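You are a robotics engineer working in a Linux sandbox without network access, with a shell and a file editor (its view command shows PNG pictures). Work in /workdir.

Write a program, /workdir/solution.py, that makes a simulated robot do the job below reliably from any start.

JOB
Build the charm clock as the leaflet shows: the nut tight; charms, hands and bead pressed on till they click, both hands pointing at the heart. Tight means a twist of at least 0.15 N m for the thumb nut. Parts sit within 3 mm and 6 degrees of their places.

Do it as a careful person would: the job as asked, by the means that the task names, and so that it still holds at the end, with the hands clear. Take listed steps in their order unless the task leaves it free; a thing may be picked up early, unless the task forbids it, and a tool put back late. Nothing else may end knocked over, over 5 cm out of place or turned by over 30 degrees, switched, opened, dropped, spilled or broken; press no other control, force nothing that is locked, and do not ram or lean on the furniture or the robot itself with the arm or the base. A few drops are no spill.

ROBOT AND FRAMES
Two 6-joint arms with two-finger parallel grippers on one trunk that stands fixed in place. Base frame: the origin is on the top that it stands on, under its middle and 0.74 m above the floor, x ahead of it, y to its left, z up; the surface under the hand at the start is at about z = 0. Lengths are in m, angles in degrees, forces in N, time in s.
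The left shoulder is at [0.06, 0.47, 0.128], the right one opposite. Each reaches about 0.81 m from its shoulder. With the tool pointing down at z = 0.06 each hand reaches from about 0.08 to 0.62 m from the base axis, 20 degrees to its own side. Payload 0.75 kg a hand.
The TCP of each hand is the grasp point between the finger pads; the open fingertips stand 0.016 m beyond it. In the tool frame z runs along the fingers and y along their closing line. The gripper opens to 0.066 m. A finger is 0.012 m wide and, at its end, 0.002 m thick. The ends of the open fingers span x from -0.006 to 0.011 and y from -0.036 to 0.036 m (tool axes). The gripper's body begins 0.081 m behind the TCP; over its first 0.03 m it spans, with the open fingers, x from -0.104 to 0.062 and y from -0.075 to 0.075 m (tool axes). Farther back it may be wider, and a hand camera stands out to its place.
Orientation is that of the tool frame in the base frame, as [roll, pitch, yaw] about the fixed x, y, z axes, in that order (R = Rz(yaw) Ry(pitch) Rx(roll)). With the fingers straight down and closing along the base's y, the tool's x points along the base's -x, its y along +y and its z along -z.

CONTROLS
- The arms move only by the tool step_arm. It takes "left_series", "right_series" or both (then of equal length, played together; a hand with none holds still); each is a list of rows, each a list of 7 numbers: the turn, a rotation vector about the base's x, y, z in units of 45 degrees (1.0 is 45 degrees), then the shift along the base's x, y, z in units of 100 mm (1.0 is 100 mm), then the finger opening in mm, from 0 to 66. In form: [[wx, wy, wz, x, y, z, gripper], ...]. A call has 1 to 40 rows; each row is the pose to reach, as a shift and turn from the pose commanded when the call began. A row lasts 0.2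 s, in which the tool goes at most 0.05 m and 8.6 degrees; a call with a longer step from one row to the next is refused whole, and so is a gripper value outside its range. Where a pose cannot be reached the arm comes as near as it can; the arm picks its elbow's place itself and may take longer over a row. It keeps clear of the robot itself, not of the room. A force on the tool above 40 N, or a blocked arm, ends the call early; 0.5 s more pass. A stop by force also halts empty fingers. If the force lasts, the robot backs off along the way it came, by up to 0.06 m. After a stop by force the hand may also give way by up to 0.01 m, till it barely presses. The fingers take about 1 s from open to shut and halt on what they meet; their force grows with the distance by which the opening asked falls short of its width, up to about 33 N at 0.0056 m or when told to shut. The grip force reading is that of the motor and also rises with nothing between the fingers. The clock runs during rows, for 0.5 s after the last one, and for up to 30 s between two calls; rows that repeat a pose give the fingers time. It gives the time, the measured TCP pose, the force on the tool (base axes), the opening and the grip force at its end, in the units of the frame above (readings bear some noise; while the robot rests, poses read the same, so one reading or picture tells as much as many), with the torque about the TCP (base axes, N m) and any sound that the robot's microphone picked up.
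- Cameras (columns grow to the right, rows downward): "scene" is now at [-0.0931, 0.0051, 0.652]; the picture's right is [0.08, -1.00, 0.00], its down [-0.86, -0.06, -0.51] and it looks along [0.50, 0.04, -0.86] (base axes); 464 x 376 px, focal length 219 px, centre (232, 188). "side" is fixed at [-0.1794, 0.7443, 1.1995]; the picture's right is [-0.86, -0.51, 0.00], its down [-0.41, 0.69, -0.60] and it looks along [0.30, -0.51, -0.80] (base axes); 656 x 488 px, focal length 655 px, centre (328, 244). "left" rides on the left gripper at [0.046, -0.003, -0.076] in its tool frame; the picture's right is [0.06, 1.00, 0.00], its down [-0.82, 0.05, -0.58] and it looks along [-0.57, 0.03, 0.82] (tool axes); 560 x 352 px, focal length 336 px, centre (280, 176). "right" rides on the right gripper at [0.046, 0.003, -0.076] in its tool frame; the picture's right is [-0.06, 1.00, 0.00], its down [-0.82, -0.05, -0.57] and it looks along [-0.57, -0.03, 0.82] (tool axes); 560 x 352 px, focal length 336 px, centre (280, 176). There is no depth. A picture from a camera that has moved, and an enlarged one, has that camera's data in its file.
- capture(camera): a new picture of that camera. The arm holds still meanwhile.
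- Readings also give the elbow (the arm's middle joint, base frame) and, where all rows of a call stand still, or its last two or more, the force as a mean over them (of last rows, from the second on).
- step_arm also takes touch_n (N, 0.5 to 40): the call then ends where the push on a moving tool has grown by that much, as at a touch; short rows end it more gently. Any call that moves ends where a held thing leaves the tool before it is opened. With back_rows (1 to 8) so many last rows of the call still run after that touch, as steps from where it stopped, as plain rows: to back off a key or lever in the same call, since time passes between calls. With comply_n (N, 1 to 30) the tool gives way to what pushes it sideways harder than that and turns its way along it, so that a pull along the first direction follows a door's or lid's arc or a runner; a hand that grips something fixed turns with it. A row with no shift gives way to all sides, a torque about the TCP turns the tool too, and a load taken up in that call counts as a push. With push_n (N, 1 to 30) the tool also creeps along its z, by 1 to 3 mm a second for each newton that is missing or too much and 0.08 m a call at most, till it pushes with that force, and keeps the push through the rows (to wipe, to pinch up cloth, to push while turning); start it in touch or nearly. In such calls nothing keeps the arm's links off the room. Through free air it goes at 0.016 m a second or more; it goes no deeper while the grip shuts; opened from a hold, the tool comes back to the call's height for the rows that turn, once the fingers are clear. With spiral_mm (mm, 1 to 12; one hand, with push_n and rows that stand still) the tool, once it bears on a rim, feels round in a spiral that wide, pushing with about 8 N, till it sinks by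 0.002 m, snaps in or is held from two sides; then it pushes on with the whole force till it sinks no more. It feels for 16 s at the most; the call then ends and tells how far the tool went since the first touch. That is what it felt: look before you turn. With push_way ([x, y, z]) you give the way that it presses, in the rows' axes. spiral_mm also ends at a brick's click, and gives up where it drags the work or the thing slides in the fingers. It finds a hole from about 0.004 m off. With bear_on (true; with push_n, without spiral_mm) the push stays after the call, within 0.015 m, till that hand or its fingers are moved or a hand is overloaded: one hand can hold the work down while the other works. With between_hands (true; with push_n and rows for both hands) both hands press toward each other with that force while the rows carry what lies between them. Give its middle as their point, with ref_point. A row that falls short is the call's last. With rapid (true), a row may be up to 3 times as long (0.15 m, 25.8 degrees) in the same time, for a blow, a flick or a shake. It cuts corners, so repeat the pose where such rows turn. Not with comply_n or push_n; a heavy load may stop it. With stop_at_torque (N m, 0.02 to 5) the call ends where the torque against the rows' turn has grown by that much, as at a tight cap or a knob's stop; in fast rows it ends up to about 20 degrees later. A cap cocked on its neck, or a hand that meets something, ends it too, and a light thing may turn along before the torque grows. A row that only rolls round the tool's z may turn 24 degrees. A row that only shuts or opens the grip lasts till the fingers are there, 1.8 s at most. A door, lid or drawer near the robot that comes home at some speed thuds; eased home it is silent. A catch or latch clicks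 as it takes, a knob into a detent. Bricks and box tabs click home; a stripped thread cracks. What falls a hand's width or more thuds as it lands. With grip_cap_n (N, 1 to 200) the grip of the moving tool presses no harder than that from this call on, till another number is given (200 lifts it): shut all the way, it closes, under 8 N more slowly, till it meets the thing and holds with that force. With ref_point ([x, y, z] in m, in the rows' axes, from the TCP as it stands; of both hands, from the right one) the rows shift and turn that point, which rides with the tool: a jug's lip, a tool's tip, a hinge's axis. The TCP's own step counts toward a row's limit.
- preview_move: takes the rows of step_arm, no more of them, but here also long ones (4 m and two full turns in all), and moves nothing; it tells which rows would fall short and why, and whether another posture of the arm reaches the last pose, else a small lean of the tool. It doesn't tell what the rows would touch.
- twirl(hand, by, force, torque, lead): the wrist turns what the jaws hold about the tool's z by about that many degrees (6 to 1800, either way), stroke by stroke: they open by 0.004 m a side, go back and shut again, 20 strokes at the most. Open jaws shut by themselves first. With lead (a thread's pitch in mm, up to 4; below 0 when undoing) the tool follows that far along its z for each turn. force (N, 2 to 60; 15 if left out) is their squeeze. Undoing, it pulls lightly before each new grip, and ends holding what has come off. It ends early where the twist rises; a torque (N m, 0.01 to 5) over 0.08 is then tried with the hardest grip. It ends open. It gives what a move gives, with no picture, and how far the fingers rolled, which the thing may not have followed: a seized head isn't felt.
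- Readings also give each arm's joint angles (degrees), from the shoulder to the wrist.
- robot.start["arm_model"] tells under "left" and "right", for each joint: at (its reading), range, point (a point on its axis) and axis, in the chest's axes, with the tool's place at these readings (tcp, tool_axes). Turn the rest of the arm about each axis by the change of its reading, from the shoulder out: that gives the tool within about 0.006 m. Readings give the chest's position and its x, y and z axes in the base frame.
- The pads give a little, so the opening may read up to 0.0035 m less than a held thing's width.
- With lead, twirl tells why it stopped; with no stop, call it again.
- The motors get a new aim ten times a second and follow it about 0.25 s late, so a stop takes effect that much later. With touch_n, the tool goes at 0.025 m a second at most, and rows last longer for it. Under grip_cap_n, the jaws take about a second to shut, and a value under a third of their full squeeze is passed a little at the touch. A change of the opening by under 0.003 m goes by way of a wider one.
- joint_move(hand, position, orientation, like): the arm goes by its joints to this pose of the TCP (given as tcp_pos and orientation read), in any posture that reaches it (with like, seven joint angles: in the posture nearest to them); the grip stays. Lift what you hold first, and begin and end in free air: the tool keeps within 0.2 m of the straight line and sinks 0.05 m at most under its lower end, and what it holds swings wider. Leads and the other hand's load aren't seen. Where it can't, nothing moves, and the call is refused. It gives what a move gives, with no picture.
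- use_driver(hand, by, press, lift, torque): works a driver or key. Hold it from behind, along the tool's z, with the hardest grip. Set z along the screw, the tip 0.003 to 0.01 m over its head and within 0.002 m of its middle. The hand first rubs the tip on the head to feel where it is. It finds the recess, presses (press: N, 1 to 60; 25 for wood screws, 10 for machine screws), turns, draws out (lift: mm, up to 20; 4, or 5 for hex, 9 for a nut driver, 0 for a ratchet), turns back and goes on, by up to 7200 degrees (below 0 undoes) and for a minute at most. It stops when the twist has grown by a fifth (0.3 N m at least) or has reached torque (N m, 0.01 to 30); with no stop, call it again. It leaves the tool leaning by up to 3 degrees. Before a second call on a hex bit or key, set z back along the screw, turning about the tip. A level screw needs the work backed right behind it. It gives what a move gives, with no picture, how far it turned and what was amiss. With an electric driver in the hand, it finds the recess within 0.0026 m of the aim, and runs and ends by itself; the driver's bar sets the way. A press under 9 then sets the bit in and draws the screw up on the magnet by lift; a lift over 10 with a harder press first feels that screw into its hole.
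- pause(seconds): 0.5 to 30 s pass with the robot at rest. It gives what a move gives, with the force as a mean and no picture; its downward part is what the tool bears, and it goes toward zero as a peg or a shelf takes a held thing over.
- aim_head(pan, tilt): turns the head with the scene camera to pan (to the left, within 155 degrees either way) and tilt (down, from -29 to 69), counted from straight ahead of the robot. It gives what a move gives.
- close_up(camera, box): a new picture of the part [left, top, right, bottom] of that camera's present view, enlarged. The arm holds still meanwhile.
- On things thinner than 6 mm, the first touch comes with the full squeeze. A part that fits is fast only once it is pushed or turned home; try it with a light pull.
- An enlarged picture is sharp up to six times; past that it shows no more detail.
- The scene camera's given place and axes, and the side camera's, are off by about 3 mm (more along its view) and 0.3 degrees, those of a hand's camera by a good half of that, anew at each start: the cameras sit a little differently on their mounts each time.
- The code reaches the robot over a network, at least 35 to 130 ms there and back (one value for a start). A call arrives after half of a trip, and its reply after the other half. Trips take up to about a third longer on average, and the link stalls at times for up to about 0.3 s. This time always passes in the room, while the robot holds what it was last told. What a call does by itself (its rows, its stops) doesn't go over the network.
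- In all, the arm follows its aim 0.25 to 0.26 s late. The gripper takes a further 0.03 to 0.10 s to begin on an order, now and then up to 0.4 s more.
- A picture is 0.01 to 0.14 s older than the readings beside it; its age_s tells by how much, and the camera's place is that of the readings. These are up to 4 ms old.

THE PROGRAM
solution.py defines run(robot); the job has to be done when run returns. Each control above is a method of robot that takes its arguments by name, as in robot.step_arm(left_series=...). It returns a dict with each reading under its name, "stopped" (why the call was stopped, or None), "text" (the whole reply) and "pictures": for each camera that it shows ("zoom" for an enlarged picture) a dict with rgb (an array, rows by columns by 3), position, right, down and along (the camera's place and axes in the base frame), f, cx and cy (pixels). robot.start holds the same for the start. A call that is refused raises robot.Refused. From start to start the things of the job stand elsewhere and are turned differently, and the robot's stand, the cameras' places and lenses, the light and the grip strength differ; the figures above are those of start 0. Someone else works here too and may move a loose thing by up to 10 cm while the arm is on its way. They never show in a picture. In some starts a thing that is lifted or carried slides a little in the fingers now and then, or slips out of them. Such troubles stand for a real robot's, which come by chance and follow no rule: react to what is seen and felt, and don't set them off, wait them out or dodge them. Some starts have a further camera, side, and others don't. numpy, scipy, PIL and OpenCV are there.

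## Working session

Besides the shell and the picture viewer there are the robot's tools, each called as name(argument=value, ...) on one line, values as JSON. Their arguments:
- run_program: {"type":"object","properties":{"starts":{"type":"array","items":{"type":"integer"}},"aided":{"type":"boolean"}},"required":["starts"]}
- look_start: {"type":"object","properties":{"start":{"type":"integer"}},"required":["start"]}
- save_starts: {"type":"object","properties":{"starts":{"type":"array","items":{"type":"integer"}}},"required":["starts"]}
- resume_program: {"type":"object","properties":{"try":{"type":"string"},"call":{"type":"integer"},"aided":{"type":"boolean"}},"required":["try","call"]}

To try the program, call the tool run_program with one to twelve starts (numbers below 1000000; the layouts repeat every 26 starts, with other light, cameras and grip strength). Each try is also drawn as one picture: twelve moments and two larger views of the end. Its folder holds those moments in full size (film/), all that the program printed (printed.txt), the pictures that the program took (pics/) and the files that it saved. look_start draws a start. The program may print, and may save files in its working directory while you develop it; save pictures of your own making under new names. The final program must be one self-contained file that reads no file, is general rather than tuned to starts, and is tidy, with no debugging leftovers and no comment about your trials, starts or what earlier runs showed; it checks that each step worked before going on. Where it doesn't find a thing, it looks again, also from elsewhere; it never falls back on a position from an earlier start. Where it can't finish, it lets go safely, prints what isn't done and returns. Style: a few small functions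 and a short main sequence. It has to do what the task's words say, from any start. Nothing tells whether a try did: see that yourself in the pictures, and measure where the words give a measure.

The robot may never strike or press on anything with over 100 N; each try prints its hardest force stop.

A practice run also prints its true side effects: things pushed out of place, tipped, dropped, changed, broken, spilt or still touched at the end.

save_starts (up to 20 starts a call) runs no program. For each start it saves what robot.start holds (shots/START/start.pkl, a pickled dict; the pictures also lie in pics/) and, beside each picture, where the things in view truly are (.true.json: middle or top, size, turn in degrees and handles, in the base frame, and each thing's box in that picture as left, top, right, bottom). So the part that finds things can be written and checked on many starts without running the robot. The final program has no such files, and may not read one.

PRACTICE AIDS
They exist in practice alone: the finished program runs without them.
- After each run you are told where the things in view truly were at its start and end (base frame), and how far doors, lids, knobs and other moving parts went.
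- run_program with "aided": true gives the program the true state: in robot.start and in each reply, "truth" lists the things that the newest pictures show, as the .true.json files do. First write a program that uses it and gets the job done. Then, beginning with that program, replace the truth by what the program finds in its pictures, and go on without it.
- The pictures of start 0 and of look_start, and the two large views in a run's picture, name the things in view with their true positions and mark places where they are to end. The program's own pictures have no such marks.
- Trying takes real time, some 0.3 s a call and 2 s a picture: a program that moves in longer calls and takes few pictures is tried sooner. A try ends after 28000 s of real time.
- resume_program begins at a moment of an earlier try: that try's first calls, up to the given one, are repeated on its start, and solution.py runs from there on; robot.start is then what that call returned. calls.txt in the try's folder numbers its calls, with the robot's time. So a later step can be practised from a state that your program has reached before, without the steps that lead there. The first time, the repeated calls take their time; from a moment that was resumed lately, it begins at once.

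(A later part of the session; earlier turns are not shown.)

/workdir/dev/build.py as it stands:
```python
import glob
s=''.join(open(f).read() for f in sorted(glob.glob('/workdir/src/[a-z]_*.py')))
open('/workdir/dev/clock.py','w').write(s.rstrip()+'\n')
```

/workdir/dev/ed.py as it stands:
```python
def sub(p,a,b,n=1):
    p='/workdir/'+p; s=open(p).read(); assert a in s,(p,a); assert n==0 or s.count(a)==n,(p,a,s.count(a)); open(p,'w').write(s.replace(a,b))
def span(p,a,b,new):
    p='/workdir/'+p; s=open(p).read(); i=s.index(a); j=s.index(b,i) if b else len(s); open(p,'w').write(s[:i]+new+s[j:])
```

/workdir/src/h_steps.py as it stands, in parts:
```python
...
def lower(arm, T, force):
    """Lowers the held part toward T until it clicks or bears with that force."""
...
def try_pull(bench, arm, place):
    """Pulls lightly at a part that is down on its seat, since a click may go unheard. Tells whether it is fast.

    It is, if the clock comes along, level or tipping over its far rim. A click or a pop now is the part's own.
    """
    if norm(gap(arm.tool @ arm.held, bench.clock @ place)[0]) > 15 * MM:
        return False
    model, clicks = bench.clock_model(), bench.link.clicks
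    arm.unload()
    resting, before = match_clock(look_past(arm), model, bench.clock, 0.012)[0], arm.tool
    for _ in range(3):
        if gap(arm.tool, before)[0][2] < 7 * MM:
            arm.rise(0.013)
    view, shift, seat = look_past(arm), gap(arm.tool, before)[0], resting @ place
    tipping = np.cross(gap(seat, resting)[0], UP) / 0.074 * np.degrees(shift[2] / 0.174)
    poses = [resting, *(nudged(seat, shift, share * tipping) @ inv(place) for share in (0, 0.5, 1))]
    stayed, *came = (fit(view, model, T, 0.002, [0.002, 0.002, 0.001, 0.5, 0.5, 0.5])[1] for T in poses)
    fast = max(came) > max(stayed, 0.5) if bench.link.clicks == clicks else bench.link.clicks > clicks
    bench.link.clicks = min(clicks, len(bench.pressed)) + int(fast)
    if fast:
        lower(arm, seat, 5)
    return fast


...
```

View /workdir/runs/064_start1036/film.png

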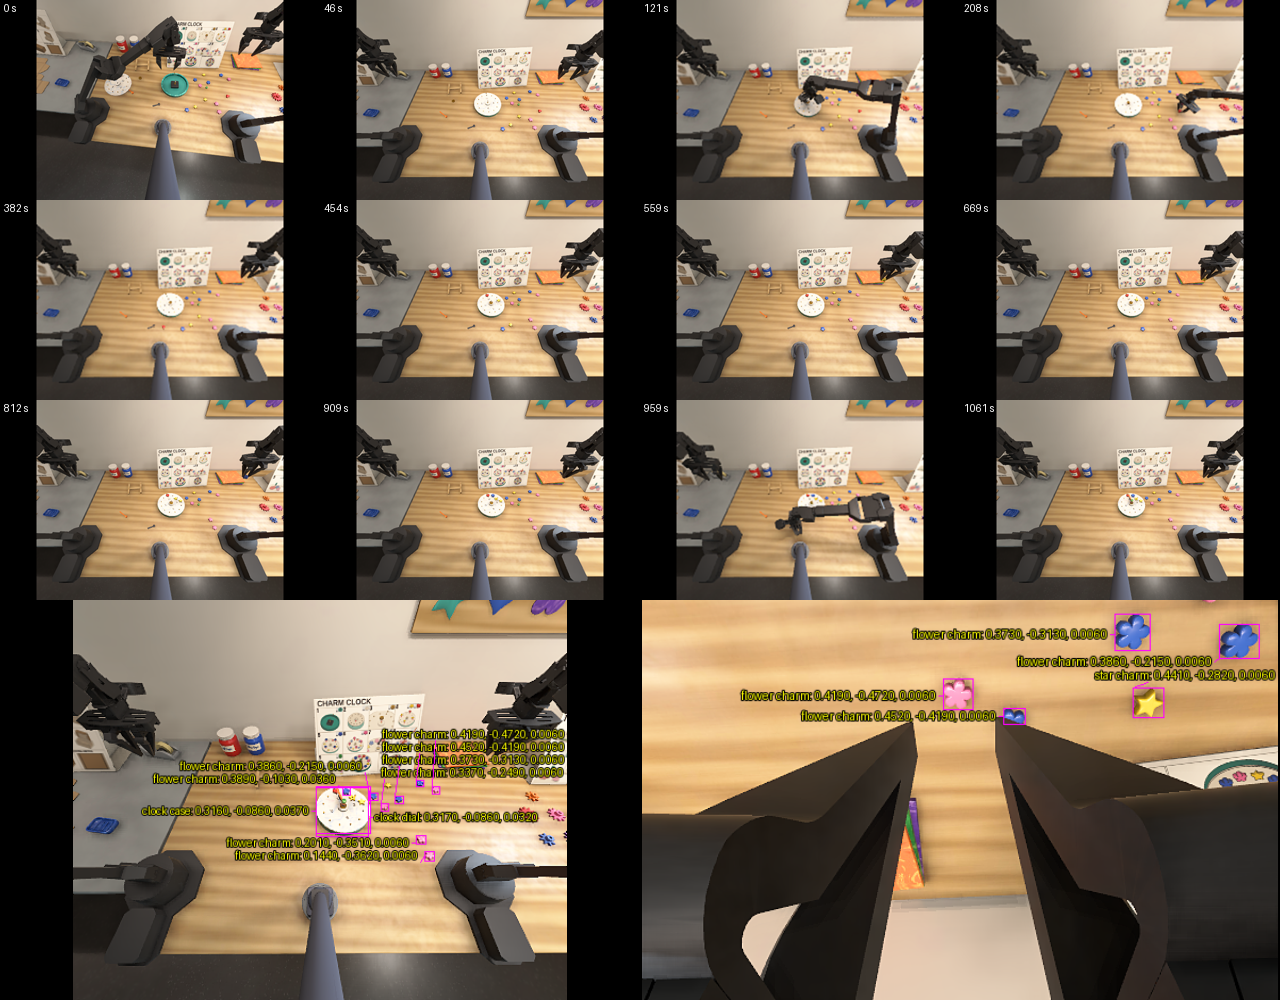

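```bash
cd /workdir; sed -n 240,760p runs/064_start1036/out.txt | cut -c1-170 | grep -v "^\[[0-9|s]*\]    " | head -150
```

```text
[239|233s]  lowered to [-0.1  0.2  1.8] [-0.5  0.5 -8.6] F5
[239|233s] RESNAP 1
[239|233s] !! press_fit the heart at 12 was -6 degrees askew
[239|233s] TAKE_STOCK clicks 0 done 2
[244|235s]  lower from [  1.2   1.6 -11.6] [ 0.2  0.1 -2.1]
[247|238s] EVENT pop None
[247|238s]  lowered to [ -1.4   0.0 -13.1] [-0.4  0.7 -2.3] F0
[247|238s] PULL heart fast [0.08, 0.65, 0.91, 0.87]
[248|239s]  release roll 55.0
[252|243s] TILTED heart charm [0.389, -0.04, 0.04] 25
[252|243s] find_clock [324.6 -60.5   0.0] y14.3 t0.0 leaflet [ 510.0 -200.0    0.0] y6.0 t0.0
[254|243s] STEP heart at 12 real 442s
[260|252s]  lies 0.65 [390.2 -37.0  35.3] y41.0 t0.8
[260|252s] INSPECT heart [390.2 -37.0  30.2] y41.0 t0.8 [('heart charm', -64.0, 25)]
[262|252s] PICK heart right cost 33.3 at [390.2 -37.0  30.2] y41.0 t0.0 heading -2 tilt -10 spin 0
[264|256s]  sight heart [392.4 -36.7  32.8] y33.4 t1.4 d [2.2 0.3 2.6] share 0.83
[267|258s]  sight heart [391.7 -36.9  35.0] y31.9 t2.0 d [-0.7 -0.2  2.3] share 0.79
[270|259s]  sight heart [390.9 -37.1  35.4] y29.4 t1.9 d [-0.8 -0.2  0.4] share 0.68
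[274|262s]  sight heart [390.0 -37.1  36.5] y31.2 t1.3 d [-0.9 -0.0  1.1] share 0.74
[279|265s]  sight heart [390.0 -36.9  36.4] y31.2 t1.4 d [ 0.0  0.2 -0.1] share 0.70
[280|266s] ASKEW heart 0
[283|267s] PULL heart loose [0.95, 0.27, 0.63, 0.72]
[285|269s]  held heart [ 2.1 -2.9 18.7] d [-0.5  0.1  0.6] [-0.9  0.4 -4.2] share 0.81 
[285|269s]  clock [323.5 -60.9   1.2] y15.2 t0.0 d [-1.2 -0.5  1.2] lean [1.8 0.4 0.0] share 0.97
[289|272s]  held heart [ 1.6 -3.1 19.4] d [-0.5 -0.2  0.7] [ 0.0  0.1 -1.0] share 0.80 
[289|272s]  follow [323.5 -61.5   0.4] y15.6 t0.0 d [ 0.1 -0.6 -0.8] share 1.00
[293|275s]  held heart [ 1.5 -3.2 19.5] d [-0.2 -0.1  0.1] [-0.1  0.1 -0.5] share 0.84 
[293|275s]  follow [323.7 -61.5   0.2] y15.7 t0.0 d [ 0.2  0.0 -0.2] share 1.00
[293|275s]  lower from [ 0.3  0.1 -7.9] [-0.0  0.1 -0.8]
[296|277s]  lowered to [-1.1 -1.7 -4.0] [-0.4  0.4 -0.9] F12
[297|294s] SPIRAL None 
[297|294s]  lower from [-0.9 -1.2 -1.9] [-0.9  1.4  0.4]
[300|296s]  lowered to [-1.0 -1.3 -1.8] [-1.2  1.6 -0.1] F16
[305|298s] PULL heart loose [0.92, 0.63, 0.65, 0.68]
[307|300s]  held heart [ 2.1 -3.2 18.2] d [ 0.7 -0.1 -1.3] [ 0.3 -0.6  1.7] share 0.81 
[307|300s]  clock [320.1 -64.8   0.9] y17.0 t0.0 d [-3.7 -3.3  0.7] lean [1.9 0.5 0.0] share 0.95
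[309|301s]  held heart [ 1.4 -3.4 19.0] d [-0.7 -0.2  0.9] [-0.1  0.4 -0.9] share 0.81 
[309|301s]  follow [319.8 -65.8  -0.2] y17.3 t0.0 d [-0.2 -1.0 -1.1] share 0.99
[309|301s]  lower from [ -1.4   0.2 -11.9] [ 0.3 -0.6 -0.3]
[316|307s]  lowered to [-1.0 -0.2 -2.3] [-0.9  0.2 -0.4] F9
[317|324s] SPIRAL None 
[317|324s]  lower from [-0.6  6.0 -2.5] [-1.4  0.3 -1.0]
[318|325s]  lowered to [-1.0  5.8 -2.4] [-1.6  0.6 -1.0] F16
[322|326s] PULL heart loose [0.99, 0.08, 0.11, 0.11]
[324|328s]  held heart [ 2.6 -2.8 17.6] d [ 1.2  0.7 -1.5] [ 0.5 -0.7  3.6] share 0.78 
[324|328s]  clock [319.0 -71.0   1.2] y16.7 t0.0 d [-0.8 -5.2  1.4] lean [1.8 0.5 0.0] share 0.96
[327|330s]  held heart [ 1.3 -3.5 19.1] d [-1.3 -0.7  1.6] [-0.6  0.8 -3.9] share 0.81 
[327|330s]  follow [319.1 -72.1   0.4] y16.9 t0.0 d [ 0.1 -1.1 -0.8] share 1.00
[330|331s]  held heart [ 1.3 -3.5 19.1] d [-0.0  0.0 -0.0] [-0.1 -0.0 -0.4] share 0.81 
[330|331s]  follow [319.0 -72.2   0.4] y17.0 t0.0 d [-0.1 -0.1 -0.0] share 1.00
[330|331s]  lower from [ 0.7  0.6 -9.8] [-0.3  0.0 -0.2]
[335|335s]  lowered to [-0.9 -0.2 -2.0] [-0.7  0.5 -0.2] F10
[336|352s] SPIRAL None 
[336|352s]  lower from [-1.2  2.2 -1.8] [-0.0  0.8  0.7]
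[337|353s]  lowered to [-1.9  1.6 -1.7] [-0.1  1.0  0.8] F15
[342|355s] PULL heart loose [0.93, 0.52, 0.53, 0.58]
[342|355s] !! press_fit the heart at 12 did not click
[342|355s] TAKE_STOCK clicks 0 done 2
[345|360s] find_clock [321.5 -75.8   0.0] y18.9 t0.0 leaflet [ 510.0 -200.0    0.0] y6.0 t0.0
[347|360s] find_clock [321.5 -75.8   0.0] y18.9 t0.0 leaflet [ 510.0 -200.0    0.0] y6.0 t0.0
[356|360s] survey {'star': [[228, -276]], 'blue flower': [[140, -149]], 'hour hand': [[159, 41]], 'minute hand': [[229, 241]], 'bead': [[333, -298]]}
[356|360s] SET_DOWN heart [150.0 -25.0  -0.0] y120.0 t0.0
[357|369s]  lower from [  0.5   3.1 -27.1] [-0.9  0.3 -0.1]
[365|375s]  lowered to [-0.0 -3.1 -1.4] [-1.3  0.4 -0.2] F12
[367|377s]  release roll -8.1
[370|382s] INPLACE? heart at 12
[370|382s] STEP heart at 12 real 710s
[376|391s]  lies 0.91 [149.5 -24.0  -1.6] y117.6 t0.8
[376|391s] INSPECT heart [149.5 -24.0   0.2] y117.6 t0.8 [('heart charm', 25.0, 0)]
[378|391s] PICK heart right cost 0.7 at [149.5 -24.0   0.2] y117.6 t0.0 heading 28 tilt 0 spin 0
[380|395s]  sight heart [151.1 -23.3  -2.1] y117.5 t0.6 d [ 1.6  0.6 -2.3] share 1.00
[383|397s]  sight heart [151.1 -23.8  -1.3] y117.2 t1.7 d [-0.0 -0.5  0.8] share 1.00
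[386|399s]  sight heart [150.9 -23.9  -1.6] y117.0 t2.5 d [-0.2 -0.1 -0.2] share 1.00
[387|400s] ASKEW heart 0
[389|404s]  held heart [ 2.5  0.1 16.1] d [-0.8  0.1 -0.4] [-0.1 -0.1 -0.1] share 1.00 
[389|404s]  clock [319.8 -76.9  -0.4] y20.2 t0.0 d [-1.7 -1.1 -0.4] lean [1.8 0.9 0.0] share 0.86
[392|407s]  held heart [ 2.5  0.2 16.1] d [-0.0  0.1 -0.0] [-0.1  0.1  0.1] share 0.88 
[392|407s]  follow [319.7 -77.6  -0.3] y20.3 t0.0 d [-0.1 -0.7  0.1] share 0.77
[392|407s]  lower from [  0.1   0.0 -11.3] [-0.1  0.2  0.5]
[396|410s]  lowered to [-0.9 -0.2  0.6] [-0.3  0.3  0.5] F6
[399|413s]  release roll -121.8
[401|414s]  match 0.82
[401|414s]  clock [318.8 -78.0   0.3] y19.9 t0.0 d [-0.9 -0.4  0.5] lean [2.0 0.8 0.0] share 0.82
[402|414s] AIMED heart -0.7 share 0.96 aim -0.5 true [-1]
[402|414s] DONE heart at 12
[402|414s] STEP star at 3 real 762s
[404|414s] PICK star right cost 0.4 at [ 228.3 -275.6    0.0] y47.8 t0.0 heading 84 tilt 0 spin 0
[406|420s]  sight star [ 226.7 -276.3   -3.9] y50.1 t0.2 d [-1.6 -0.7 -3.9] share 0.91
[409|422s]  sight star [ 226.0 -275.0   -1.2] y50.7 t0.5 d [-0.7  1.3  2.7] share 0.91
[412|424s]  sight star [ 226.1 -275.5   -0.4] y50.8 t0.9 d [ 0.1 -0.5  0.9] share 0.95
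[413|425s] ASKEW star 10
[416|429s]  held star [ 3.3 -1.9 17.6] d [-0.7 -0.5 -0.0] [ 0.1  0.1 -1.6] share 0.98 
[416|429s]  clock [317.7 -76.5  -0.2] y20.0 t0.0 d [-1.1  1.5 -0.4] lean [2.1 0.3 0.0] share 0.98
[419|431s]  held star [ 3.5 -1.9 17.5] d [ 0.1  0.0 -0.1] [ 0.0 -0.1 -0.2] share 0.99 
[419|431s]  follow [316.7 -76.9  -0.3] y20.2 t0.0 d [-1.0 -0.4 -0.1] share 0.96
[419|431s]  lower from [ -0.9  -0.8 -13.8] [-0.5  0.4 -0.2]
[424|435s]  lowered to [-0.3  0.4  1.1] [-0.6  0.5 -0.0] F13
[426|436s]  release roll 15.1
[428|438s]  clock [316.5 -76.9  -0.3] y20.0 t0.0 d [-0.2  0.0 -0.0] lean [2.0 0.3 0.0] share 0.96
[429|438s] AIMED star 9.8 share 0.97 aim 10.0 true [9]
[429|438s] TWIST star
[432|439s]  sight star [ 342.4 -146.2   28.2] y30.0 t1.2 d [ 0.6  0.1 -1.5] share 0.98
[435|441s]  sight star [ 342.0 -146.0   29.2] y30.0 t1.6 d [-0.4  0.2  0.9] share 0.95
[437|443s] EVENT pop None
[437|443s] TWISTED True
[437|443s] !! press_fit the star at 3 was 10 degrees askew
[437|443s] TAKE_STOCK clicks 1 done 3
[441|445s]  lower from [ 4.7  4.7 -6.6] [ 0.8 -0.7 -0.7]
[444|448s] EVENT pop None
[444|448s]  lowered to [ -1.0  -0.6 -11.2] [-0.3  0.4 -1.2] F-1
[444|448s] PULL star fast [0.62, 0.97, 0.97, 0.96]
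[445|448s]  release roll 7.9
[449|452s] TILTED star charm [0.342, -0.14, 0.039] 18
[449|452s] find_clock [321.0 -80.1   0.0] y19.3 t0.0 leaflet [ 510.0 -200.0    0.0] y6.0 t0.0
[451|452s] STEP star at 3 real 827s
[453|452s] find_clock [321.0 -80.1   0.0] y19.3 t0.0 leaflet [ 510.0 -200.0    0.0] y6.0 t0.0
[462|452s] survey {'star': [[167, -205]], 'blue flower': [[140, -149]], 'hour hand': [[159, 41]], 'minute hand': [[229, 241]], 'bead': [[333, -297]]}
[468|465s]  lies 0.91 [ 162.8 -204.6   -0.8] y48.4 t0.3
[468|465s] INSPECT star [ 162.8 -204.6    0.1] y48.4 t0.3 [('star charm', 100.0, 0)]
[470|465s] PICK star right cost 0.5 at [ 162.8 -204.6    0.1] y48.4 t0.0 heading -168 tilt 0 spin 0
[472|472s]  sight star [ 163.7 -204.1   -1.8] y48.5 t0.3 d [ 0.9  0.4 -1.9] share 0.94
[475|474s]  sight star [ 163.1 -204.3   -1.6] y48.7 t0.6 d [-0.6 -0.2  0.3] share 0.96
[478|476s]  sight star [ 163.1 -204.2   -0.5] y48.7 t0.6 d [0.0 0.1 1.1] share 0.98
[479|477s] ASKEW star 0
[482|481s]  held star [ 3.8  1.9 17.6] d [-0.3  0.5 -0.2] [0.1 0.1 2.1] share 0.70 
[482|481s]  clock [316.9 -80.1  -0.4] y20.5 t0.0 d [-4.1  0.0 -0.4] lean [2.2 0.6 0.0] share 0.97
[485|483s]  held star [ 3.8  1.9 17.6] d [ 0.0 -0.0  0.0] [-0.0 -0.2 -0.3] share 0.81 
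[485|483s]  follow [316.1 -80.3  -0.3] y20.9 t0.0 d [-0.8 -0.2  0.2] share 1.00
[487|484s]  held star [ 3.9  1.8 17.6] d [ 0.1 -0.0 -0.0] [ 0.0  0.0 -0.1] share 0.77 
[487|484s]  follow [316.1 -80.2  -0.2] y20.9 t0.0 d [-0.0  0.1  0.0] share 0.99
[489|485s]  held star [ 3.6  1.9 17.9] d [-0.2  0.1  0.3] [ 0.1 -0.0  0.5] share 0.76 
[489|485s]  follow [315.9 -80.3  -0.3] y21.0 t0.0 d [-0.2 -0.2 -0.1] share 1.00
[489|485s]  lower from [ 1.1 -0.5 -9.9] [-1.3  0.7  0.8]
[490|486s]  lowered to [ 0.2 -0.1 -9.7] [-1.5  0.9  0.8] F16
[491|503s] SPIRAL None 
[491|503s]  lower from [-0.2  3.1 -9.7] [-1.3  0.8  1.1]
[493|504s]  lowered to [-0.4  3.5 -9.5] [-1.4  0.9  0.3] F18
[498|507s] PULL star loose [0.96, 0.06, 0.05, 0.03]
[500|508s]  held star [ 3.7  1.8 17.7] d [ 0.0 -0.1 -0.2] [1.4 1.3 1.1] share 0.67 
[500|508s]  clock [316.2 -80.2  -0.0] y20.8 t0.0 d [0.3 0.2 0.3] lean [2.3 0.7 0.0] share 1.00
[504|511s]  held star [ 3.6  1.9 17.8] d [-0.0  0.1  0.1] [-1.2 -1.4 -0.7] share 0.78 
[504|511s]  follow [316.3 -80.4  -0.5] y20.9 t0.0 d [ 0.0 -0.3 -0.5] share 1.00
[506|512s]  held star [ 3.6  1.9 17.8] d [-0.0 -0.0  0.0] [ 0.0 -0.1 -0.0] share 0.84 
[506|512s]  follow [316.1 -80.5  -0.2] y21.0 t0.0 d [-0.1 -0.1  0.3] share 1.00
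[508|513s]  held star [ 3.6  1.9 17.8] d [0.0 0.0 0.0] [-0.1  0.1 -0.0] share 0.80 
[508|513s]  follow [315.7 -80.3  -0.2] y21.0 t0.0 d [-0.4  0.2  0.0] share 1.00
[508|513s]  lower from [ 0.5 -1.3 -9.9] [ 0.0 -0.4 -0.5]
[509|514s]  lowered to [-1.3 -0.7 -9.6] [-0.1 -0.1 -0.5] F13
[510|530s] SPIRAL None 
[510|530s]  lower from [-6.3  3.0 -9.6] [-0.5  0.2 -0.3]
```

```bash
cd /workdir; python3 - <<'E'
import sys; sys.path.insert(0,'dev')
from ed import sub
sub('src/h_steps.py','''    bench.link.clicks = min(clicks, len(bench.pressed)) + int(fast)
    if fast:
        lower(arm, seat, 5)
    return fast
''','''    others = min(clicks, len(bench.pressed))
    bench.link.clicks = others + int(fast)
    if fast:
        lower(arm, seat, 5)
    return bench.link.clicks > others
''')
E
python3 dev/build.py && python3 dev/lint.py; grep -h "no good grip" -B30 runs/064_start1026/out.txt | cut -c1-170 | grep -v "^\[[0-9|s]*\]    " | tail -40;  grep -h "no good grip" -B40 runs/064_start1015/out.txt | cut -c1-170 | grep -v "^\[[0-9|s]*\]    " | tail -40
```

```text
0 long lines []
triple blanks 0
[724|656s]  lowered to [-0.2  0.6  0.1] [0.1 0.3 0.0] F16
[726|658s]  release roll -102.1
[731|659s] PICK hour hand left cost 11.4 at [150.3  74.3   0.0] y-0.0 t0.0 heading -180 tilt 0 spin 0
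[733|664s]  sight hour hand [150.4  74.6  -1.1] y0.3 t0.3 d [ 0.1  0.3 -1.1] share 0.72
[736|666s]  sight hour hand [150.0  74.7  -1.4] y0.3 t0.9 d [-0.4  0.1 -0.2] share 0.97
[739|668s]  sight hour hand [149.6  74.8  -1.0] y0.4 t1.4 d [-0.4  0.1  0.4] share 0.91
[740|669s] SET_DOWN hour hand [200.0 150.0   0.0] y0.0 t0.0
[741|672s]  lower from [  0.9   4.2 -20.8] [0.4 0.2 0.4]
[748|677s]  lowered to [-0.5  0.3  1.0] [0.6 0.3 0.3] F18
[750|679s]  release roll -114.0
[751|680s] !! press_fit no good grip on the hour hand was found
[835|597s] SET_DOWN hour hand [375.0 175.0   0.0] y0.0 t0.0
[836|601s]  lower from [  1.7   2.0 -19.2] [-0.0 -0.1  0.5]
[843|606s]  lowered to [-0.5  0.1  1.0] [0.2 0.1 0.3] F12
[845|609s]  release roll 42.7
[850|610s] PICK hour hand left cost 35.4 at [375.5 174.9   0.0] y-0.3 t0.0 heading -0 tilt 0 spin 0
[852|613s]  sight hour hand [376.3 174.1  -1.9] y-2.5 t1.0 d [ 0.8 -0.8 -1.9] share 0.64
[854|614s]  sight hour hand [376.7 174.8  -1.4] y-2.4 t1.2 d [0.3 0.7 0.5] share 0.99
[857|616s]  sight hour hand [377.0 175.0  -1.6] y-2.5 t1.4 d [ 0.4  0.2 -0.1] share 0.92
[858|617s] SET_DOWN hour hand [200.0 175.0   0.0] y-45.0 t0.0
[859|621s]  lower from [ -1.3  -3.5 -22.6] [ 0.1 -0.3 -0.3]
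[867|627s]  lowered to [0.6 0.2 3.1] [ 0.3 -0.2  0.1] F15
[869|628s]  release roll 19.1
[870|630s] !! press_fit no good grip on the hour hand was found
```

```bash
cd /workdir; for s in 1026 1015; do grep -h "PICK hour\|SET_DOWN hour\|STEP hour\|find_clock\|!!" runs/064_start$s/out.txt | cut -c1-170 | tail -32; echo; done; diff src_bak060/h_steps.py src/h_steps.py | head -60; cat src/f_planning.py
```

```text
[638|583s] SET_DOWN hour hand [200.0 150.0   0.0] y0.0 t0.0
[652|595s] PICK hour hand left cost 11.4 at [199.8 149.1   0.0] y0.3 t0.0 heading -180 tilt 0 spin 0
[661|603s] SET_DOWN hour hand [150.0  75.0   0.0] y0.0 t0.0
[675|614s] PICK hour hand left cost 11.4 at [150.6  74.2   0.0] y-0.5 t0.0 heading -181 tilt 0 spin 0
[692|628s] SET_DOWN hour hand [200.0 150.0   0.0] y0.0 t0.0
[707|639s] PICK hour hand left cost 11.4 at [200.5 149.5   0.0] y0.1 t0.0 heading -180 tilt 0 spin 0
[716|648s] SET_DOWN hour hand [150.0  75.0   0.0] y0.0 t0.0
[731|659s] PICK hour hand left cost 11.4 at [150.3  74.3   0.0] y-0.0 t0.0 heading -180 tilt 0 spin 0
[740|669s] SET_DOWN hour hand [200.0 150.0   0.0] y0.0 t0.0
[751|680s] !! press_fit no good grip on the hour hand was found
[755|686s] find_clock [325.7  33.5   0.0] y10.4 t0.0 leaflet [520.0 -60.0   0.0] y2.0 t0.0
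[756|686s] STEP hour hand real 1188s
[758|686s] find_clock [325.7  33.5   0.0] y10.4 t0.0 leaflet [520.0 -60.0   0.0] y2.0 t0.0
[773|702s] PICK hour hand left cost 4.0 at [205.3 151.5   0.1] y-3.9 t0.0 heading -4 tilt 0 spin 0
[815|743s] !! press_fit the hour hand was 8 degrees askew
[822|750s] find_clock [323.5  38.2   0.0] y9.2 t0.0 leaflet [520.0 -60.0   0.0] y2.0 t0.0
[824|750s] find_clock [323.5  38.2   0.0] y9.2 t0.0 leaflet [520.0 -60.0   0.0] y2.0 t0.0
[832|750s] SET_DOWN hour hand [200.0 150.0   0.0] y-60.0 t0.0
[833|758s] !! set_down the hour hand slipped out
[833|758s] !! take_stock the hour hand slipped out
[838|762s] find_clock [323.5  38.2   0.0] y9.2 t0.0 leaflet [520.0 -60.0   0.0] y2.0 t0.0
[839|762s] STEP hour hand real 1321s
[841|762s] find_clock [323.5  38.2   0.0] y9.2 t0.0 leaflet [520.0 -60.0   0.0] y2.0 t0.0
[875|794s] PICK hour hand left cost 15.1 at [242.6 307.8   8.0] y-126.4 t90.3 heading -36 tilt 70 spin 0
[882|804s] !! sight the hour hand is not where it was
[882|804s] !! pick_up the hour hand is not where it was
[882|804s] !! press_fit the hour hand is not where it was
[887|809s] find_clock [323.6  38.3   0.0] y9.2 t0.0 leaflet [520.0 -60.0   0.0] y2.0 t0.0
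[888|809s] STEP hour hand real 1399s
[890|809s] find_clock [323.6  38.3   0.0] y9.2 t0.0 leaflet [520.0 -60.0   0.0] y2.0 t0.0
[906|829s] PICK hour hand left cost 4.5 at [240.8 309.4  -0.0] y-129.8 t0.0 heading -130 tilt 0 spin 0
[1018|930s] find_clock [323.2  38.4   0.0] y9.2 t0.0 leaflet [520.0 -60.0   0.0] y2.0 t0.0

[500|323s] find_clock [277.0  42.3   0.0] y-68.5 t0.0 leaflet [485.0 -40.0   0.0] y0.0 t0.0
[547|355s] !! press_fit the star at 3 was 6 degrees askew
[567|371s] find_clock [277.2  37.3   0.0] y-69.4 t0.0 leaflet [485.0 -40.0   0.0] y0.0 t0.0
[607|406s] !! press_fit the star at 3 popped off again
[610|410s] find_clock [276.7  35.1   0.0] y-68.0 t0.0 leaflet [485.0 -40.0   0.0] y0.0 t0.0
[635|432s] find_clock [276.7  35.2   0.0] y-68.0 t0.0 leaflet [485.0 -40.0   0.0] y0.0 t0.0
[680|461s] !! press_fit the blue flower at 1 was -5 degrees askew
[699|476s] find_clock [276.3  31.4   0.0] y-66.8 t0.0 leaflet [485.0 -40.0   0.0] y0.0 t0.0
[734|504s] STEP hour hand real 941s
[737|508s] find_clock [276.3  26.5   0.0] y-66.3 t0.0 leaflet [485.0 -40.0   0.0] y0.0 t0.0
[750|508s] PICK hour hand left cost 35.7 at [148.0 261.2   0.0] y71.4 t0.0 heading -109 tilt 0 spin 0
[759|521s] SET_DOWN hour hand [200.0 175.0   0.0] y45.0 t0.0
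[774|533s] PICK hour hand left cost 35.6 at [201.0 174.3   0.0] y45.3 t0.0 heading 45 tilt 0 spin 0
[784|546s] SET_DOWN hour hand [375.0 175.0   0.0] y45.0 t0.0
[799|559s] PICK hour hand left cost 35.5 at [375.9 175.2   0.0] y44.9 t0.0 heading -135 tilt 0 spin 0
[808|571s] SET_DOWN hour hand [200.0 175.0   0.0] y0.0 t0.0
[824|584s] PICK hour hand left cost 35.4 at [198.9 174.2   0.0] y-0.4 t0.0 heading -0 tilt 0 spin 0
[835|597s] SET_DOWN hour hand [375.0 175.0   0.0] y0.0 t0.0
[850|610s] PICK hour hand left cost 35.4 at [375.5 174.9   0.0] y-0.3 t0.0 heading -0 tilt 0 spin 0
[858|617s] SET_DOWN hour hand [200.0 175.0   0.0] y-45.0 t0.0
[870|630s] !! press_fit no good grip on the hour hand was found
[873|633s] find_clock [276.3  26.4   0.0] y-66.3 t0.0 leaflet [485.0 -40.0   0.0] y0.0 t0.0
[874|633s] STEP hour hand real 1115s
[876|633s] find_clock [276.3  26.5   0.0] y-66.3 t0.0 leaflet [485.0 -40.0   0.0] y0.0 t0.0
[891|648s] PICK hour hand left cost 4.6 at [200.1 173.7  -0.1] y-46.8 t0.0 heading -27 tilt 0 spin 0
[931|681s] !! press_fit the hour hand was 7 degrees askew
[939|689s] find_clock [274.9  29.1   0.0] y-66.6 t0.0 leaflet [485.0 -40.0   0.0] y0.0 t0.0
[941|689s] find_clock [274.9  29.1   0.0] y-66.6 t0.0 leaflet [485.0 -40.0   0.0] y0.0 t0.0
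[949|689s] SET_DOWN hour hand [175.0 175.0   0.0] y-90.0 t0.0
[963|708s] STEP hour hand real 1245s
[969|716s] PICK hour hand left cost 4.1 at [175.7 174.2  -0.0] y-91.2 t0.0 heading -91 tilt 0 spin 0
[1067|801s] find_clock [274.2  29.3   0.0] y-66.6 t0.0 leaflet [485.0 -40.0   0.0] y0.0 t0.0

196,200c196,200
<         found = [first_feasible(bench, all_plans(bench, kind, bench.loose[kind], goal), room)]
<         if kind != "dial" and (found[0] is None or found[0].cost > 2 * DETOUR):
<             found.append(relay_plan(bench, kind, goal, room))
<         if any(found):
<             return min(filter(None, found), key=lambda plan: plan.cost)
---
>         direct = first_feasible(bench, all_plans(bench, kind, bench.loose[kind], goal), room)
>         awkward = direct is None or direct.cost > 2 * DETOUR and norm(gap(direct.part, goal)[0]) > 0.01
>         relay = relay_plan(bench, kind, goal, room) if awkward and kind != "dial" else None
>         if direct or relay:
>             return min(filter(None, (direct, relay)), key=lambda plan: plan.cost)
460c460
<     """Pulls lightly at a part that is down on its seat, since a click may go unheard.
---
>     """Pulls lightly at a part that is down on its seat, since a click may go unheard. Tells whether it is fast.
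462c462
<     If the clock comes along, level or tipping over its far rim, the part is fast. A pop now is the part's own.
---
>     It is, if the clock comes along, level or tipping over its far rim. A click or a pop now is the part's own.
465c465,466
<         return
---
>         return False
>     model, clicks = bench.clock_model(), bench.link.clicks
467,468c468
<     model, before = bench.clock_model(), arm.tool
<     resting = match_clock(look_past(arm), model, bench.clock, 0.012)[0]
---
>     resting, before = match_clock(look_past(arm), model, bench.clock, 0.012)[0], arm.tool
476,477c476,478
<     fast = bench.link.clicks >= len(bench.pressed) and max(came) > max(stayed, 0.5)
<     bench.link.clicks = len(bench.pressed) + int(fast)
---
>     fast = max(came) > max(stayed, 0.5) if bench.link.clicks == clicks else bench.link.clicks > clicks
>     others = min(clicks, len(bench.pressed))
>     bench.link.clicks = others + int(fast)
479a481
>     return bench.link.clicks > others
508,510c510,513
<     arm = fetch(bench, step.kind, bench.clock @ step.place)
<     bench.link.clicks = len(bench.pressed)
<     return arm
---
>     try:
>         return fetch(bench, step.kind, bench.clock @ step.place)
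>     finally:
>         bench.link.clicks = len(bench.pressed)
514c517
<     """Presses a charm, a hand or the bead on until it clicks."""
---
>     """Presses a charm, a hand or the bead on until it clicks. Three times at most it is taken off for sitting askew."""
528,529c531,532
<     bench.askew[step] = abs(off) > 4.2
<     if bench.askew[step]:
---
>     bench.askew[step] = bench.askew[step] + 1 if abs(off) > 4.2 else 0
>     if 0 < bench.askew[step] <= 3:
# ---------------------------------------------------------------- choosing a grip

# For each kind: the headings at which the fingers hold it well, and the outline (mm) that they close on.
ANY, ACROSS_TIPS = range(0, 360, 15), range(0, 360, 36)
ALONG_BLADE = (0, 20, -20, 40, -40, 180, 160, -160, 140, -140)
GRIPS = {"dial": (ANY, disc(18)), "nut": (ANY, disc(11.5)), "bead": (ANY, disc(8)),
         "heart": ((0, 43, 90, 137, 180, 223, 270, 317), HEART), "star": (ACROSS_TIPS, STAR),
         "blue flower": (ACROSS_TIPS, FLOWER), "pink flower": (ACROSS_TIPS, FLOWER),
         "hour hand": (ALONG_BLADE, disc(8)), "minute hand": (ALONG_BLADE, disc(8))}
TILTS = (0, 10, 20, 28, -12, -22, -32)
STEEP = 143.5  # A tool whose z is turned further than this from upward keeps its body clear of the table.
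OVERHANG = {"dial": 0.11, "hour hand": 0.05, "minute hand": 0.07}
HOPELESS, DETOUR = 100.0, 5.0


def sides(kind, heading):
    """Where the fingers meet the part, along their closing line."""
    reach = GRIPS[kind][1] @ polar(MM, heading + 90)
    return reach.min(), reach.max()


def grip_on(kind, heading, tilt):
    """The tool's pose in the part's frame: the pads across its axis, the fingertips 3 mm above its foot."""
    R = pointing(heading, tilt)
    height = (6 if kind == "dial" else 0) + 3 + 5 * abs(R[2, 0]) - 3 * R[2, 2]
    pads = R[:, 1] * np.mean(sides(kind, heading)) + height * MM * UP
    return pose(R, pads - R @ [2 if kind == "nut" else 3, 0, 12.6] * MM)


def tumbled_grip(kind, pitch, edge, heading, tilt):
    """The same for a part pitched over that edge: the pads on its widest place, on the axis of its pitch."""
    R = turn([0, 0, edge]) @ turn([0, -pitch, 0]) @ pointing(heading, tilt)
    widest = 4.5 if kind == "star" else 2.5 if "flower" in kind else 0
    height = LOOKS[kind][2] - 5.5 - abs(tilt) / 15 if pitch > 90 else 10 if "hand" in kind else 5
    pads = np.r_[polar(-widest * MM, edge) + polar(np.mean(sides(kind, edge)), edge + 90), height * MM]
    return pose(R, pads - R @ PADS[:3, 3])


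def gripper_points(opening):
    """Points on the fingers, the camera and the underside of the gripper's body, in the tool frame."""
    wedges = np.array([finger.rings for finger in fingers(opening)])
    wedges = np.concatenate([wedges, (wedges + np.roll(wedges, 1, 2)) / 2], 2)
    share = np.linspace(0, 1, 13)[:, None, None, None] ** 1.5
    grids = [np.meshgrid(np.linspace(-0.104, 0.062, 12), np.linspace(-0.075, 0.075, 11), -0.081),
             np.meshgrid([0.05, 0.064], np.linspace(-0.025, 0.025, 6), -0.064)]
    return np.vstack([(wedges[:, 0] * share + wedges[:, 1] * (1 - share)).reshape(-1, 3),
                      *(np.stack(grid, -1).reshape(-1, 3) for grid in grids)])


def posts(kind, T):
    """Upright cylinders (x, y, radius, top) that enclose a part."""
    _, radius, height, _ = LOOKS[kind]
    found = [[*T[:2, 3], (15 if radius in range(11, 15) and kind != "nut" else radius) * MM, T[2, 3] + height * MM]]
    if "hand" in kind:
        found += [[*carry(T, [x, 0, 0])[:2], 6 * MM, T[2, 3] + 2.5 * MM]
                  for x in np.arange(0.014, MODELS[kind][0].rings[..., 0].max(), 0.008)]
    return found


def apart_from(obstacles, T):
    """The posts without those that a part at T stands for or sits on."""
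    own = (norm(obstacles[:, :2] - T[:2, 3], axis=1) < 6 * MM) & (obstacles[:, 3] > T[2, 3] + MM)
    return obstacles[~own]


def room(points, obstacles, leaflet):
    """The least distance from the points to the posts and to the leaflet."""
    beside = norm(points[:, None, :2] - obstacles[:, :2], axis=-1) - obstacles[:, 2]
    least = np.maximum(beside, points[:, None, 2] - obstacles[:, 3]).min()
    if leaflet is not None:
        x, y, z = carry(inv(leaflet), points).T
        least = min(least, np.maximum((z * LEAN - x) * 0.87, np.abs(y) - 0.215).min() - 0.008)
    return least


def strain(arm, T):
    """How near a pose takes the arm to the ends of its reach and of its wrist's range."""
    wrist = arm.leaned(T, -1)[:3, 2] * -0.2 + T[:3, 3] - arm.shoulder
    span = norm(wrist + 0.025 * UP)
    if span > 0.604 or norm(wrist[:2]) < 0.06:
        return HOPELESS + 100 * span
    along = wrist / norm(wrist)
    across = UP - along * along[2]
    forearm = wrist / 2 - across / norm(across) * np.sqrt(0.305 ** 2 - wrist @ wrist / 4)
    bend = np.degrees(np.arccos(forearm @ T[:3, 2] / norm(forearm)))
    hinge = np.cross(forearm, T[:3, 2])
    roll = max(abs(bearing([hinge @ T[:3, 1], hinge @ T[:3, 0]])), abs(arm.roll(T)))
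    if bend > 120 or roll > 166:
        return HOPELESS
    return sum(max(0, excess) ** 2 for excess in ((span - 0.55) / 0.018, (roll - 130) / 25, (bend - 105) / 10))


def awkwardness(arm, T, points, obstacles, leaflet):
    cost = strain(arm, T)
    if cost >= HOPELESS:
        return cost
    spare = room(carry(T, points), obstacles, leaflet)
    cost += 3 * sum(norm(shift[:2]) < 0.03 and norm(turned) < 15 for shift, turned in (gap(T, M) for M in arm.mishaps))
    return cost + (max(0, 9 * MM - spare) / (3 * MM)) ** 2 + (spare < 0) * 20 + (spare < -4 * MM) * HOPELESS


@dataclass
class Plan:
    cost: float
    arm: Arm
    kind: str
    part: np.ndarray
    goal: np.ndarray
    grip: np.ndarray
    spin: float
    shaky: bool = False

    @property
    def width(self):
        return np.ptp(sides(self.kind, heading_of(self.grip)))


def ranked(candidates):
    return sorted((plan for plan in candidates if plan.cost < HOPELESS), key=lambda plan: plan.cost)


def plans(arm, kind, part, goal, obstacles, leaflet):
    """The ways of taking the part to its goal with that arm; spin is a turn of the part that doesn't show."""
    headings, width = GRIPS[kind][0], np.ptp(sides(kind, GRIPS[kind][0][0]))
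    spins = np.arange(0, 360, LOOKS[kind][3] or 15)
    wide, narrow = gripper_points(width + 14 * MM), gripper_points(width + 5 * MM)
    at_part, at_goal = apart_from(obstacles, part), apart_from(obstacles, goal)
    for tilt in TILTS:
        putting = functools.cache(lambda h: awkwardness(arm, goal @ grip_on(kind, h, tilt), narrow, at_goal, leaflet))
        for heading in headings:
            grip = grip_on(kind, heading, tilt)
            taking = awkwardness(arm, part @ grip, wide, at_part, leaflet)
            if taking < HOPELESS:
                for spin in spins:
                    turning = abs(arm.roll(goal @ level(0, 0, 0, spin) @ grip) - arm.roll(part @ grip)) / 300
                    cost = taking + putting((heading + spin) % 360) + turning + (tilt / (14 if tilt > 0 else 10)) ** 2
                    yield Plan(cost, arm, kind, part, goal, grip, spin)
```

```bash
cd /workdir; cat src/e_robot.py; grep -n "STEP hour" runs/064_start1026/out.txt | head -1
```

```text
# ---------------------------------------------------------------- the robot

def pointing(heading, tilt=0.0):
    """The tool's axes with the fingers down, leaning out by tilt along heading."""
    return turn([0, 0, heading]) @ turn([0, -tilt, 0]) @ np.diag([-1.0, 1, -1])


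def heading_of(T):
    return bearing(T[:2, 1]) - 90


class Link:
    """The robot, its newest readings, and how many parts have been heard to click on and not to pop off."""

    def __init__(self, robot):
        self.robot, self.clicks = robot, 0
        self.note(robot.start)

    def note(self, reply):
        self.now = reply
        self.tcp = {side: pose(Rotation.from_euler("xyz", reply[side + "_orientation"], degrees=True).as_matrix(),
                               reply[side + "_tcp_pos"]) for side in ("left", "right")}

    def call(self, control, **arguments):
        try:
            reply = getattr(self.robot, control)(**arguments)
        except self.robot.Refused as refusal:
            raise Trouble(f"{control} was refused: {refusal}") from None
        if "left_tcp_pos" in reply:
            self.note(reply)
        heard = str(reply.get("heard"))
        self.clicks += heard.count("snap") - heard.count("pop")
        return reply

    def picture(self, camera):
        return self.call("capture", camera=camera)["pictures"][camera]

    def close_up(self, camera, whole, point, times):
        """An enlarged picture around that point of the whole view."""
        size = np.round(whole.size / times)
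        corner = np.round(np.clip(whole.project(point) - size / 2, 0, whole.size - size))
        part = np.r_[corner, corner + size].astype(int).tolist()
        return self.call("close_up", camera=camera, box=part)["pictures"]["zoom"]


class Head:
    def __init__(self, link):
        self.link, self.pan = link, None

    def aim(self, pan=0):
        if pan != self.pan:
            self.link.call("aim_head", pan=pan, tilt=55)
        self.pan, self.whole = pan, View(self.link.picture("scene"))
        return self.whole

    def look(self, point, width, blockers=()):
        """A close view, about width across, of that point."""
        times = np.clip(self.whole.size[0] / (width * self.whole.scale(point)), 1, 6)
        return View(self.link.close_up("scene", self.whole, point, times), blockers=blockers)


class Arm:
    """An arm. Its poses are the readings, corrected by what its camera has shown.

    load is the plan for the part in its fingers.
    taken and held are that part's first and present pose in the tool frame.
    """

    def __init__(self, link, side):
        self.link, self.side = link, side
        self.shoulder = np.array([0.06, 0.47 if side == "left" else -0.47, 0.128])
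        self.home = pose(pointing(0), (0.33, self.shoulder[1], 0.28))
        self.lean, self.opening = np.zeros(3), 0.066
        self.mount, self.mount_error = None, np.zeros(3)
        self.load, self.taken, self.held, self.mishaps = None, None, None, []

    def distance(self, T):
        return norm(T[:2, 3] - self.shoulder[:2])

    def azimuth(self, T):
        return bearing(T[:3, 3] - 0.2 * T[:3, 2] - self.shoulder)

    def roll(self, T):
        return wrap(heading_of(T) - self.azimuth(T))

    def above(self, T, height):
        """T, raised. Beside the arm's own foot the way up slants outward, since the shoulder overhangs."""
        outward = (T[:3, 3] - self.shoulder) * [1, 1, 0] / self.distance(T)
        slant = np.interp(self.distance(T) - 0.55 * self.overhang, [0.1, 0.15, 0.19], [1, 0.6, 0])
        return nudged(T, height * (UP + slant * outward))

    def leaned(self, T, sign=1):
        """The joints' errors mostly turn the tool within the plane of the arm."""
        return nudged(T, degrees=sign * turn([0, 0, self.azimuth(T)]) @ self.lean)

    @property
    def tool(self):
        return self.leaned(self.link.tcp[self.side])

    @property
    def width(self):
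        return self.link.now[self.side + "_width"]

    @property
    def overhang(self):
        """How far the held part stands out from the fingers."""
        return OVERHANG.get(self.load and self.load.kind, 0)

    @property
    def push(self):
        return self.link.now[self.side + "_wrist_force"][2]

    @property
    def twist(self):
        return self.link.now[self.side + "_wrist_torque"][2]

    def way(self, start, goal, step, degrees):
        """Poses from start to goal, on which the wrist stays within its range."""
        spin = self.roll(goal) - self.roll(start) + wrap(self.azimuth(goal) - self.azimuth(start))
        shift, rest = gap(nudged(goal, degrees=-spin * UP), start)
        count = int(max(norm(shift) / step, (abs(spin) + norm(rest)) / degrees)) + 1
        shares = np.arange(1, count + 1) / count
        return [nudged(nudged(start, shift * s, rest * s), degrees=spin * s * UP) for s in shares]

    def rows(self, start, path):
        """The path as steps from start. A turn goes on counting beyond 180 degrees."""
        rows, before = [], np.zeros(3)
        for T in path:
            shift, turned = gap(self.leaned(T, -1), self.leaned(start, -1))
            before = min((turned, turned * (1 - 360 / max(norm(turned), 1e-9))), key=lambda v: norm(v - before))
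            rows.append([*(before / 45), *(shift * 10), self.opening / MM])
        return {self.side + "_series": rows}

    def move(self, *goals, opening=None, step=0.04, degrees=8, **options):
        """Goes straight from goal to goal. Tells whether it got there without a stop or a click."""
        self.opening = self.opening if opening is None else min(opening, 0.066)
        start, clicks, path = self.tool, self.link.clicks, []
        for here, goal in zip((start, *goals), goals):
            path += path[-1:] + self.way(here, goal, step, degrees)
        while path:
            count = next((k for k, T in enumerate(path) if k == 40 or norm(gap(T, start)[1]) > 170), len(path))
            if self.link.call("step_arm", **self.rows(start, path[:count]), **options)["stopped"]:
                return False
            start, path = path[count - 1], path[count:]
        return self.link.clicks == clicks

    def rise(self, height):
        self.move(self.above(self.tool, height), step=0.015)

    def unload(self):
        """Takes the push off whatever the hand bears on."""
        for _ in range(5):
            if self.push > 4:
                self.rise((1 + 0.7 * self.push) * MM)

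    def settle(self, goal, within=1.0 * MM, above=1.5 * MM, below=2.5 * MM, slant=2.0, tries=3):
        """Goes to goal from above. The joints stick, so it corrects by the readings, and turns no more than it must."""
        for _ in range(3):
            if gap(goal, self.tool)[0][2] > below:
                self.rise(gap(goal, self.tool)[0][2] + 12 * MM)
        for attempt in range(tries):
            shift, turned = gap(goal, self.tool)
            if attempt and norm(shift[:2]) < within and -shift[2] < above:
                return
            drop = max(-shift[2] if shift[2] > -5 * MM else -0.9 * shift[2] - above / 2, 0)
            turned *= drop > 10 * MM or norm(turned) > slant
            if not self.move(nudged(self.tool, np.r_[shift[:2], -drop], turned), step=0.015) or self.push > 5:
                return

    def twirl(self, degrees, step=20, **options):
        """Rolls the wrist alone, clockwise from above. Tells whether it got there without a stop."""
        count = int(abs(degrees) / step) + 1
        turns = np.outer(np.arange(1, count + 1) * degrees / count / 45, self.link.tcp[self.side][:3, 2])
        rows = [[*turned, 0, 0, 0, self.opening / MM] for turned in turns]
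        return not self.link.call("step_arm", **{self.side + "_series": rows}, **options)["stopped"]

    def grip(self, opening):
        self.move(self.tool, opening=opening)

    def feel_in(self, width=3):
        """Feels for the hole in a spiral that many mm wide, and presses home."""
        still = self.rows(self.tool, [self.tool] * 3)
        self.link.call("step_arm", **still, push_n=12, push_way=[0, 0, -1], spiral_mm=width)

    def release(self, wider=7 * MM):
        """Eases the push without pulling at the part, and opens a little."""
        self.load = None
        if self.push > 6:
            self.rise(0.4 * self.push * MM)
        if not self.opening:
            self.grip(max(self.width, 0.01) + wider)

    def let_go(self, wider=7 * MM):
        self.release(wider)
        self.rise(0.04)

    def holding_at(self, T, height=0.0):
        """The tool's pose that takes the held part to T, or that far above it."""
        return self.above(T @ inv(self.held), height)

    def can_reach(self, *goals):
        """Asks the robot whether it gets through these poses without meeting itself."""
        path = [T for here, goal in zip((self.tool, *goals), goals) for T in self.way(here, goal, 0.3, 80)]
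        return "short" not in self.link.call("preview_move", **self.rows(self.tool, path))["text"]

    def look(self, point=None, times=1):
        """What the hand camera sees; enlarged around a point, if one is given."""
        picture = self.link.close_up(self.side, self.seen, point, times) if times > 1 else self.link.picture(self.side)
        view = View(picture)
        if self.mount is None:
            self.mount = inv(self.link.tcp[self.side]) @ view.pose
        self.link.tcp[self.side] = view.pose @ inv(self.mount)
        view.pose = self.tool @ nudged(self.mount, self.mount_error)
        view.blockers = [(solid, self.tool) for solid in knuckles(self.width) + fingers(self.width)]
        if times == 1:
            self.seen = view
        return view

    def find_fingers(self):
        """Learns from the outline of the fingers where the camera really sits."""
        view, model = self.look(), fingers(self.width)
        view.blockers = view.blockers[:2]
        T = slide(view, model, self.tool, 0.005)[0]
        T, share = fit(view, model, T, 0.003, [0.004, 0.004, 0.004, 0.05, 0.05, 0.05], self.tool)
        if share > 0.5:
            self.mount_error = self.mount_error - (inv(self.tool) @ T)[:3, 3]


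672:[612|565s] STEP hour hand real 1017s
```

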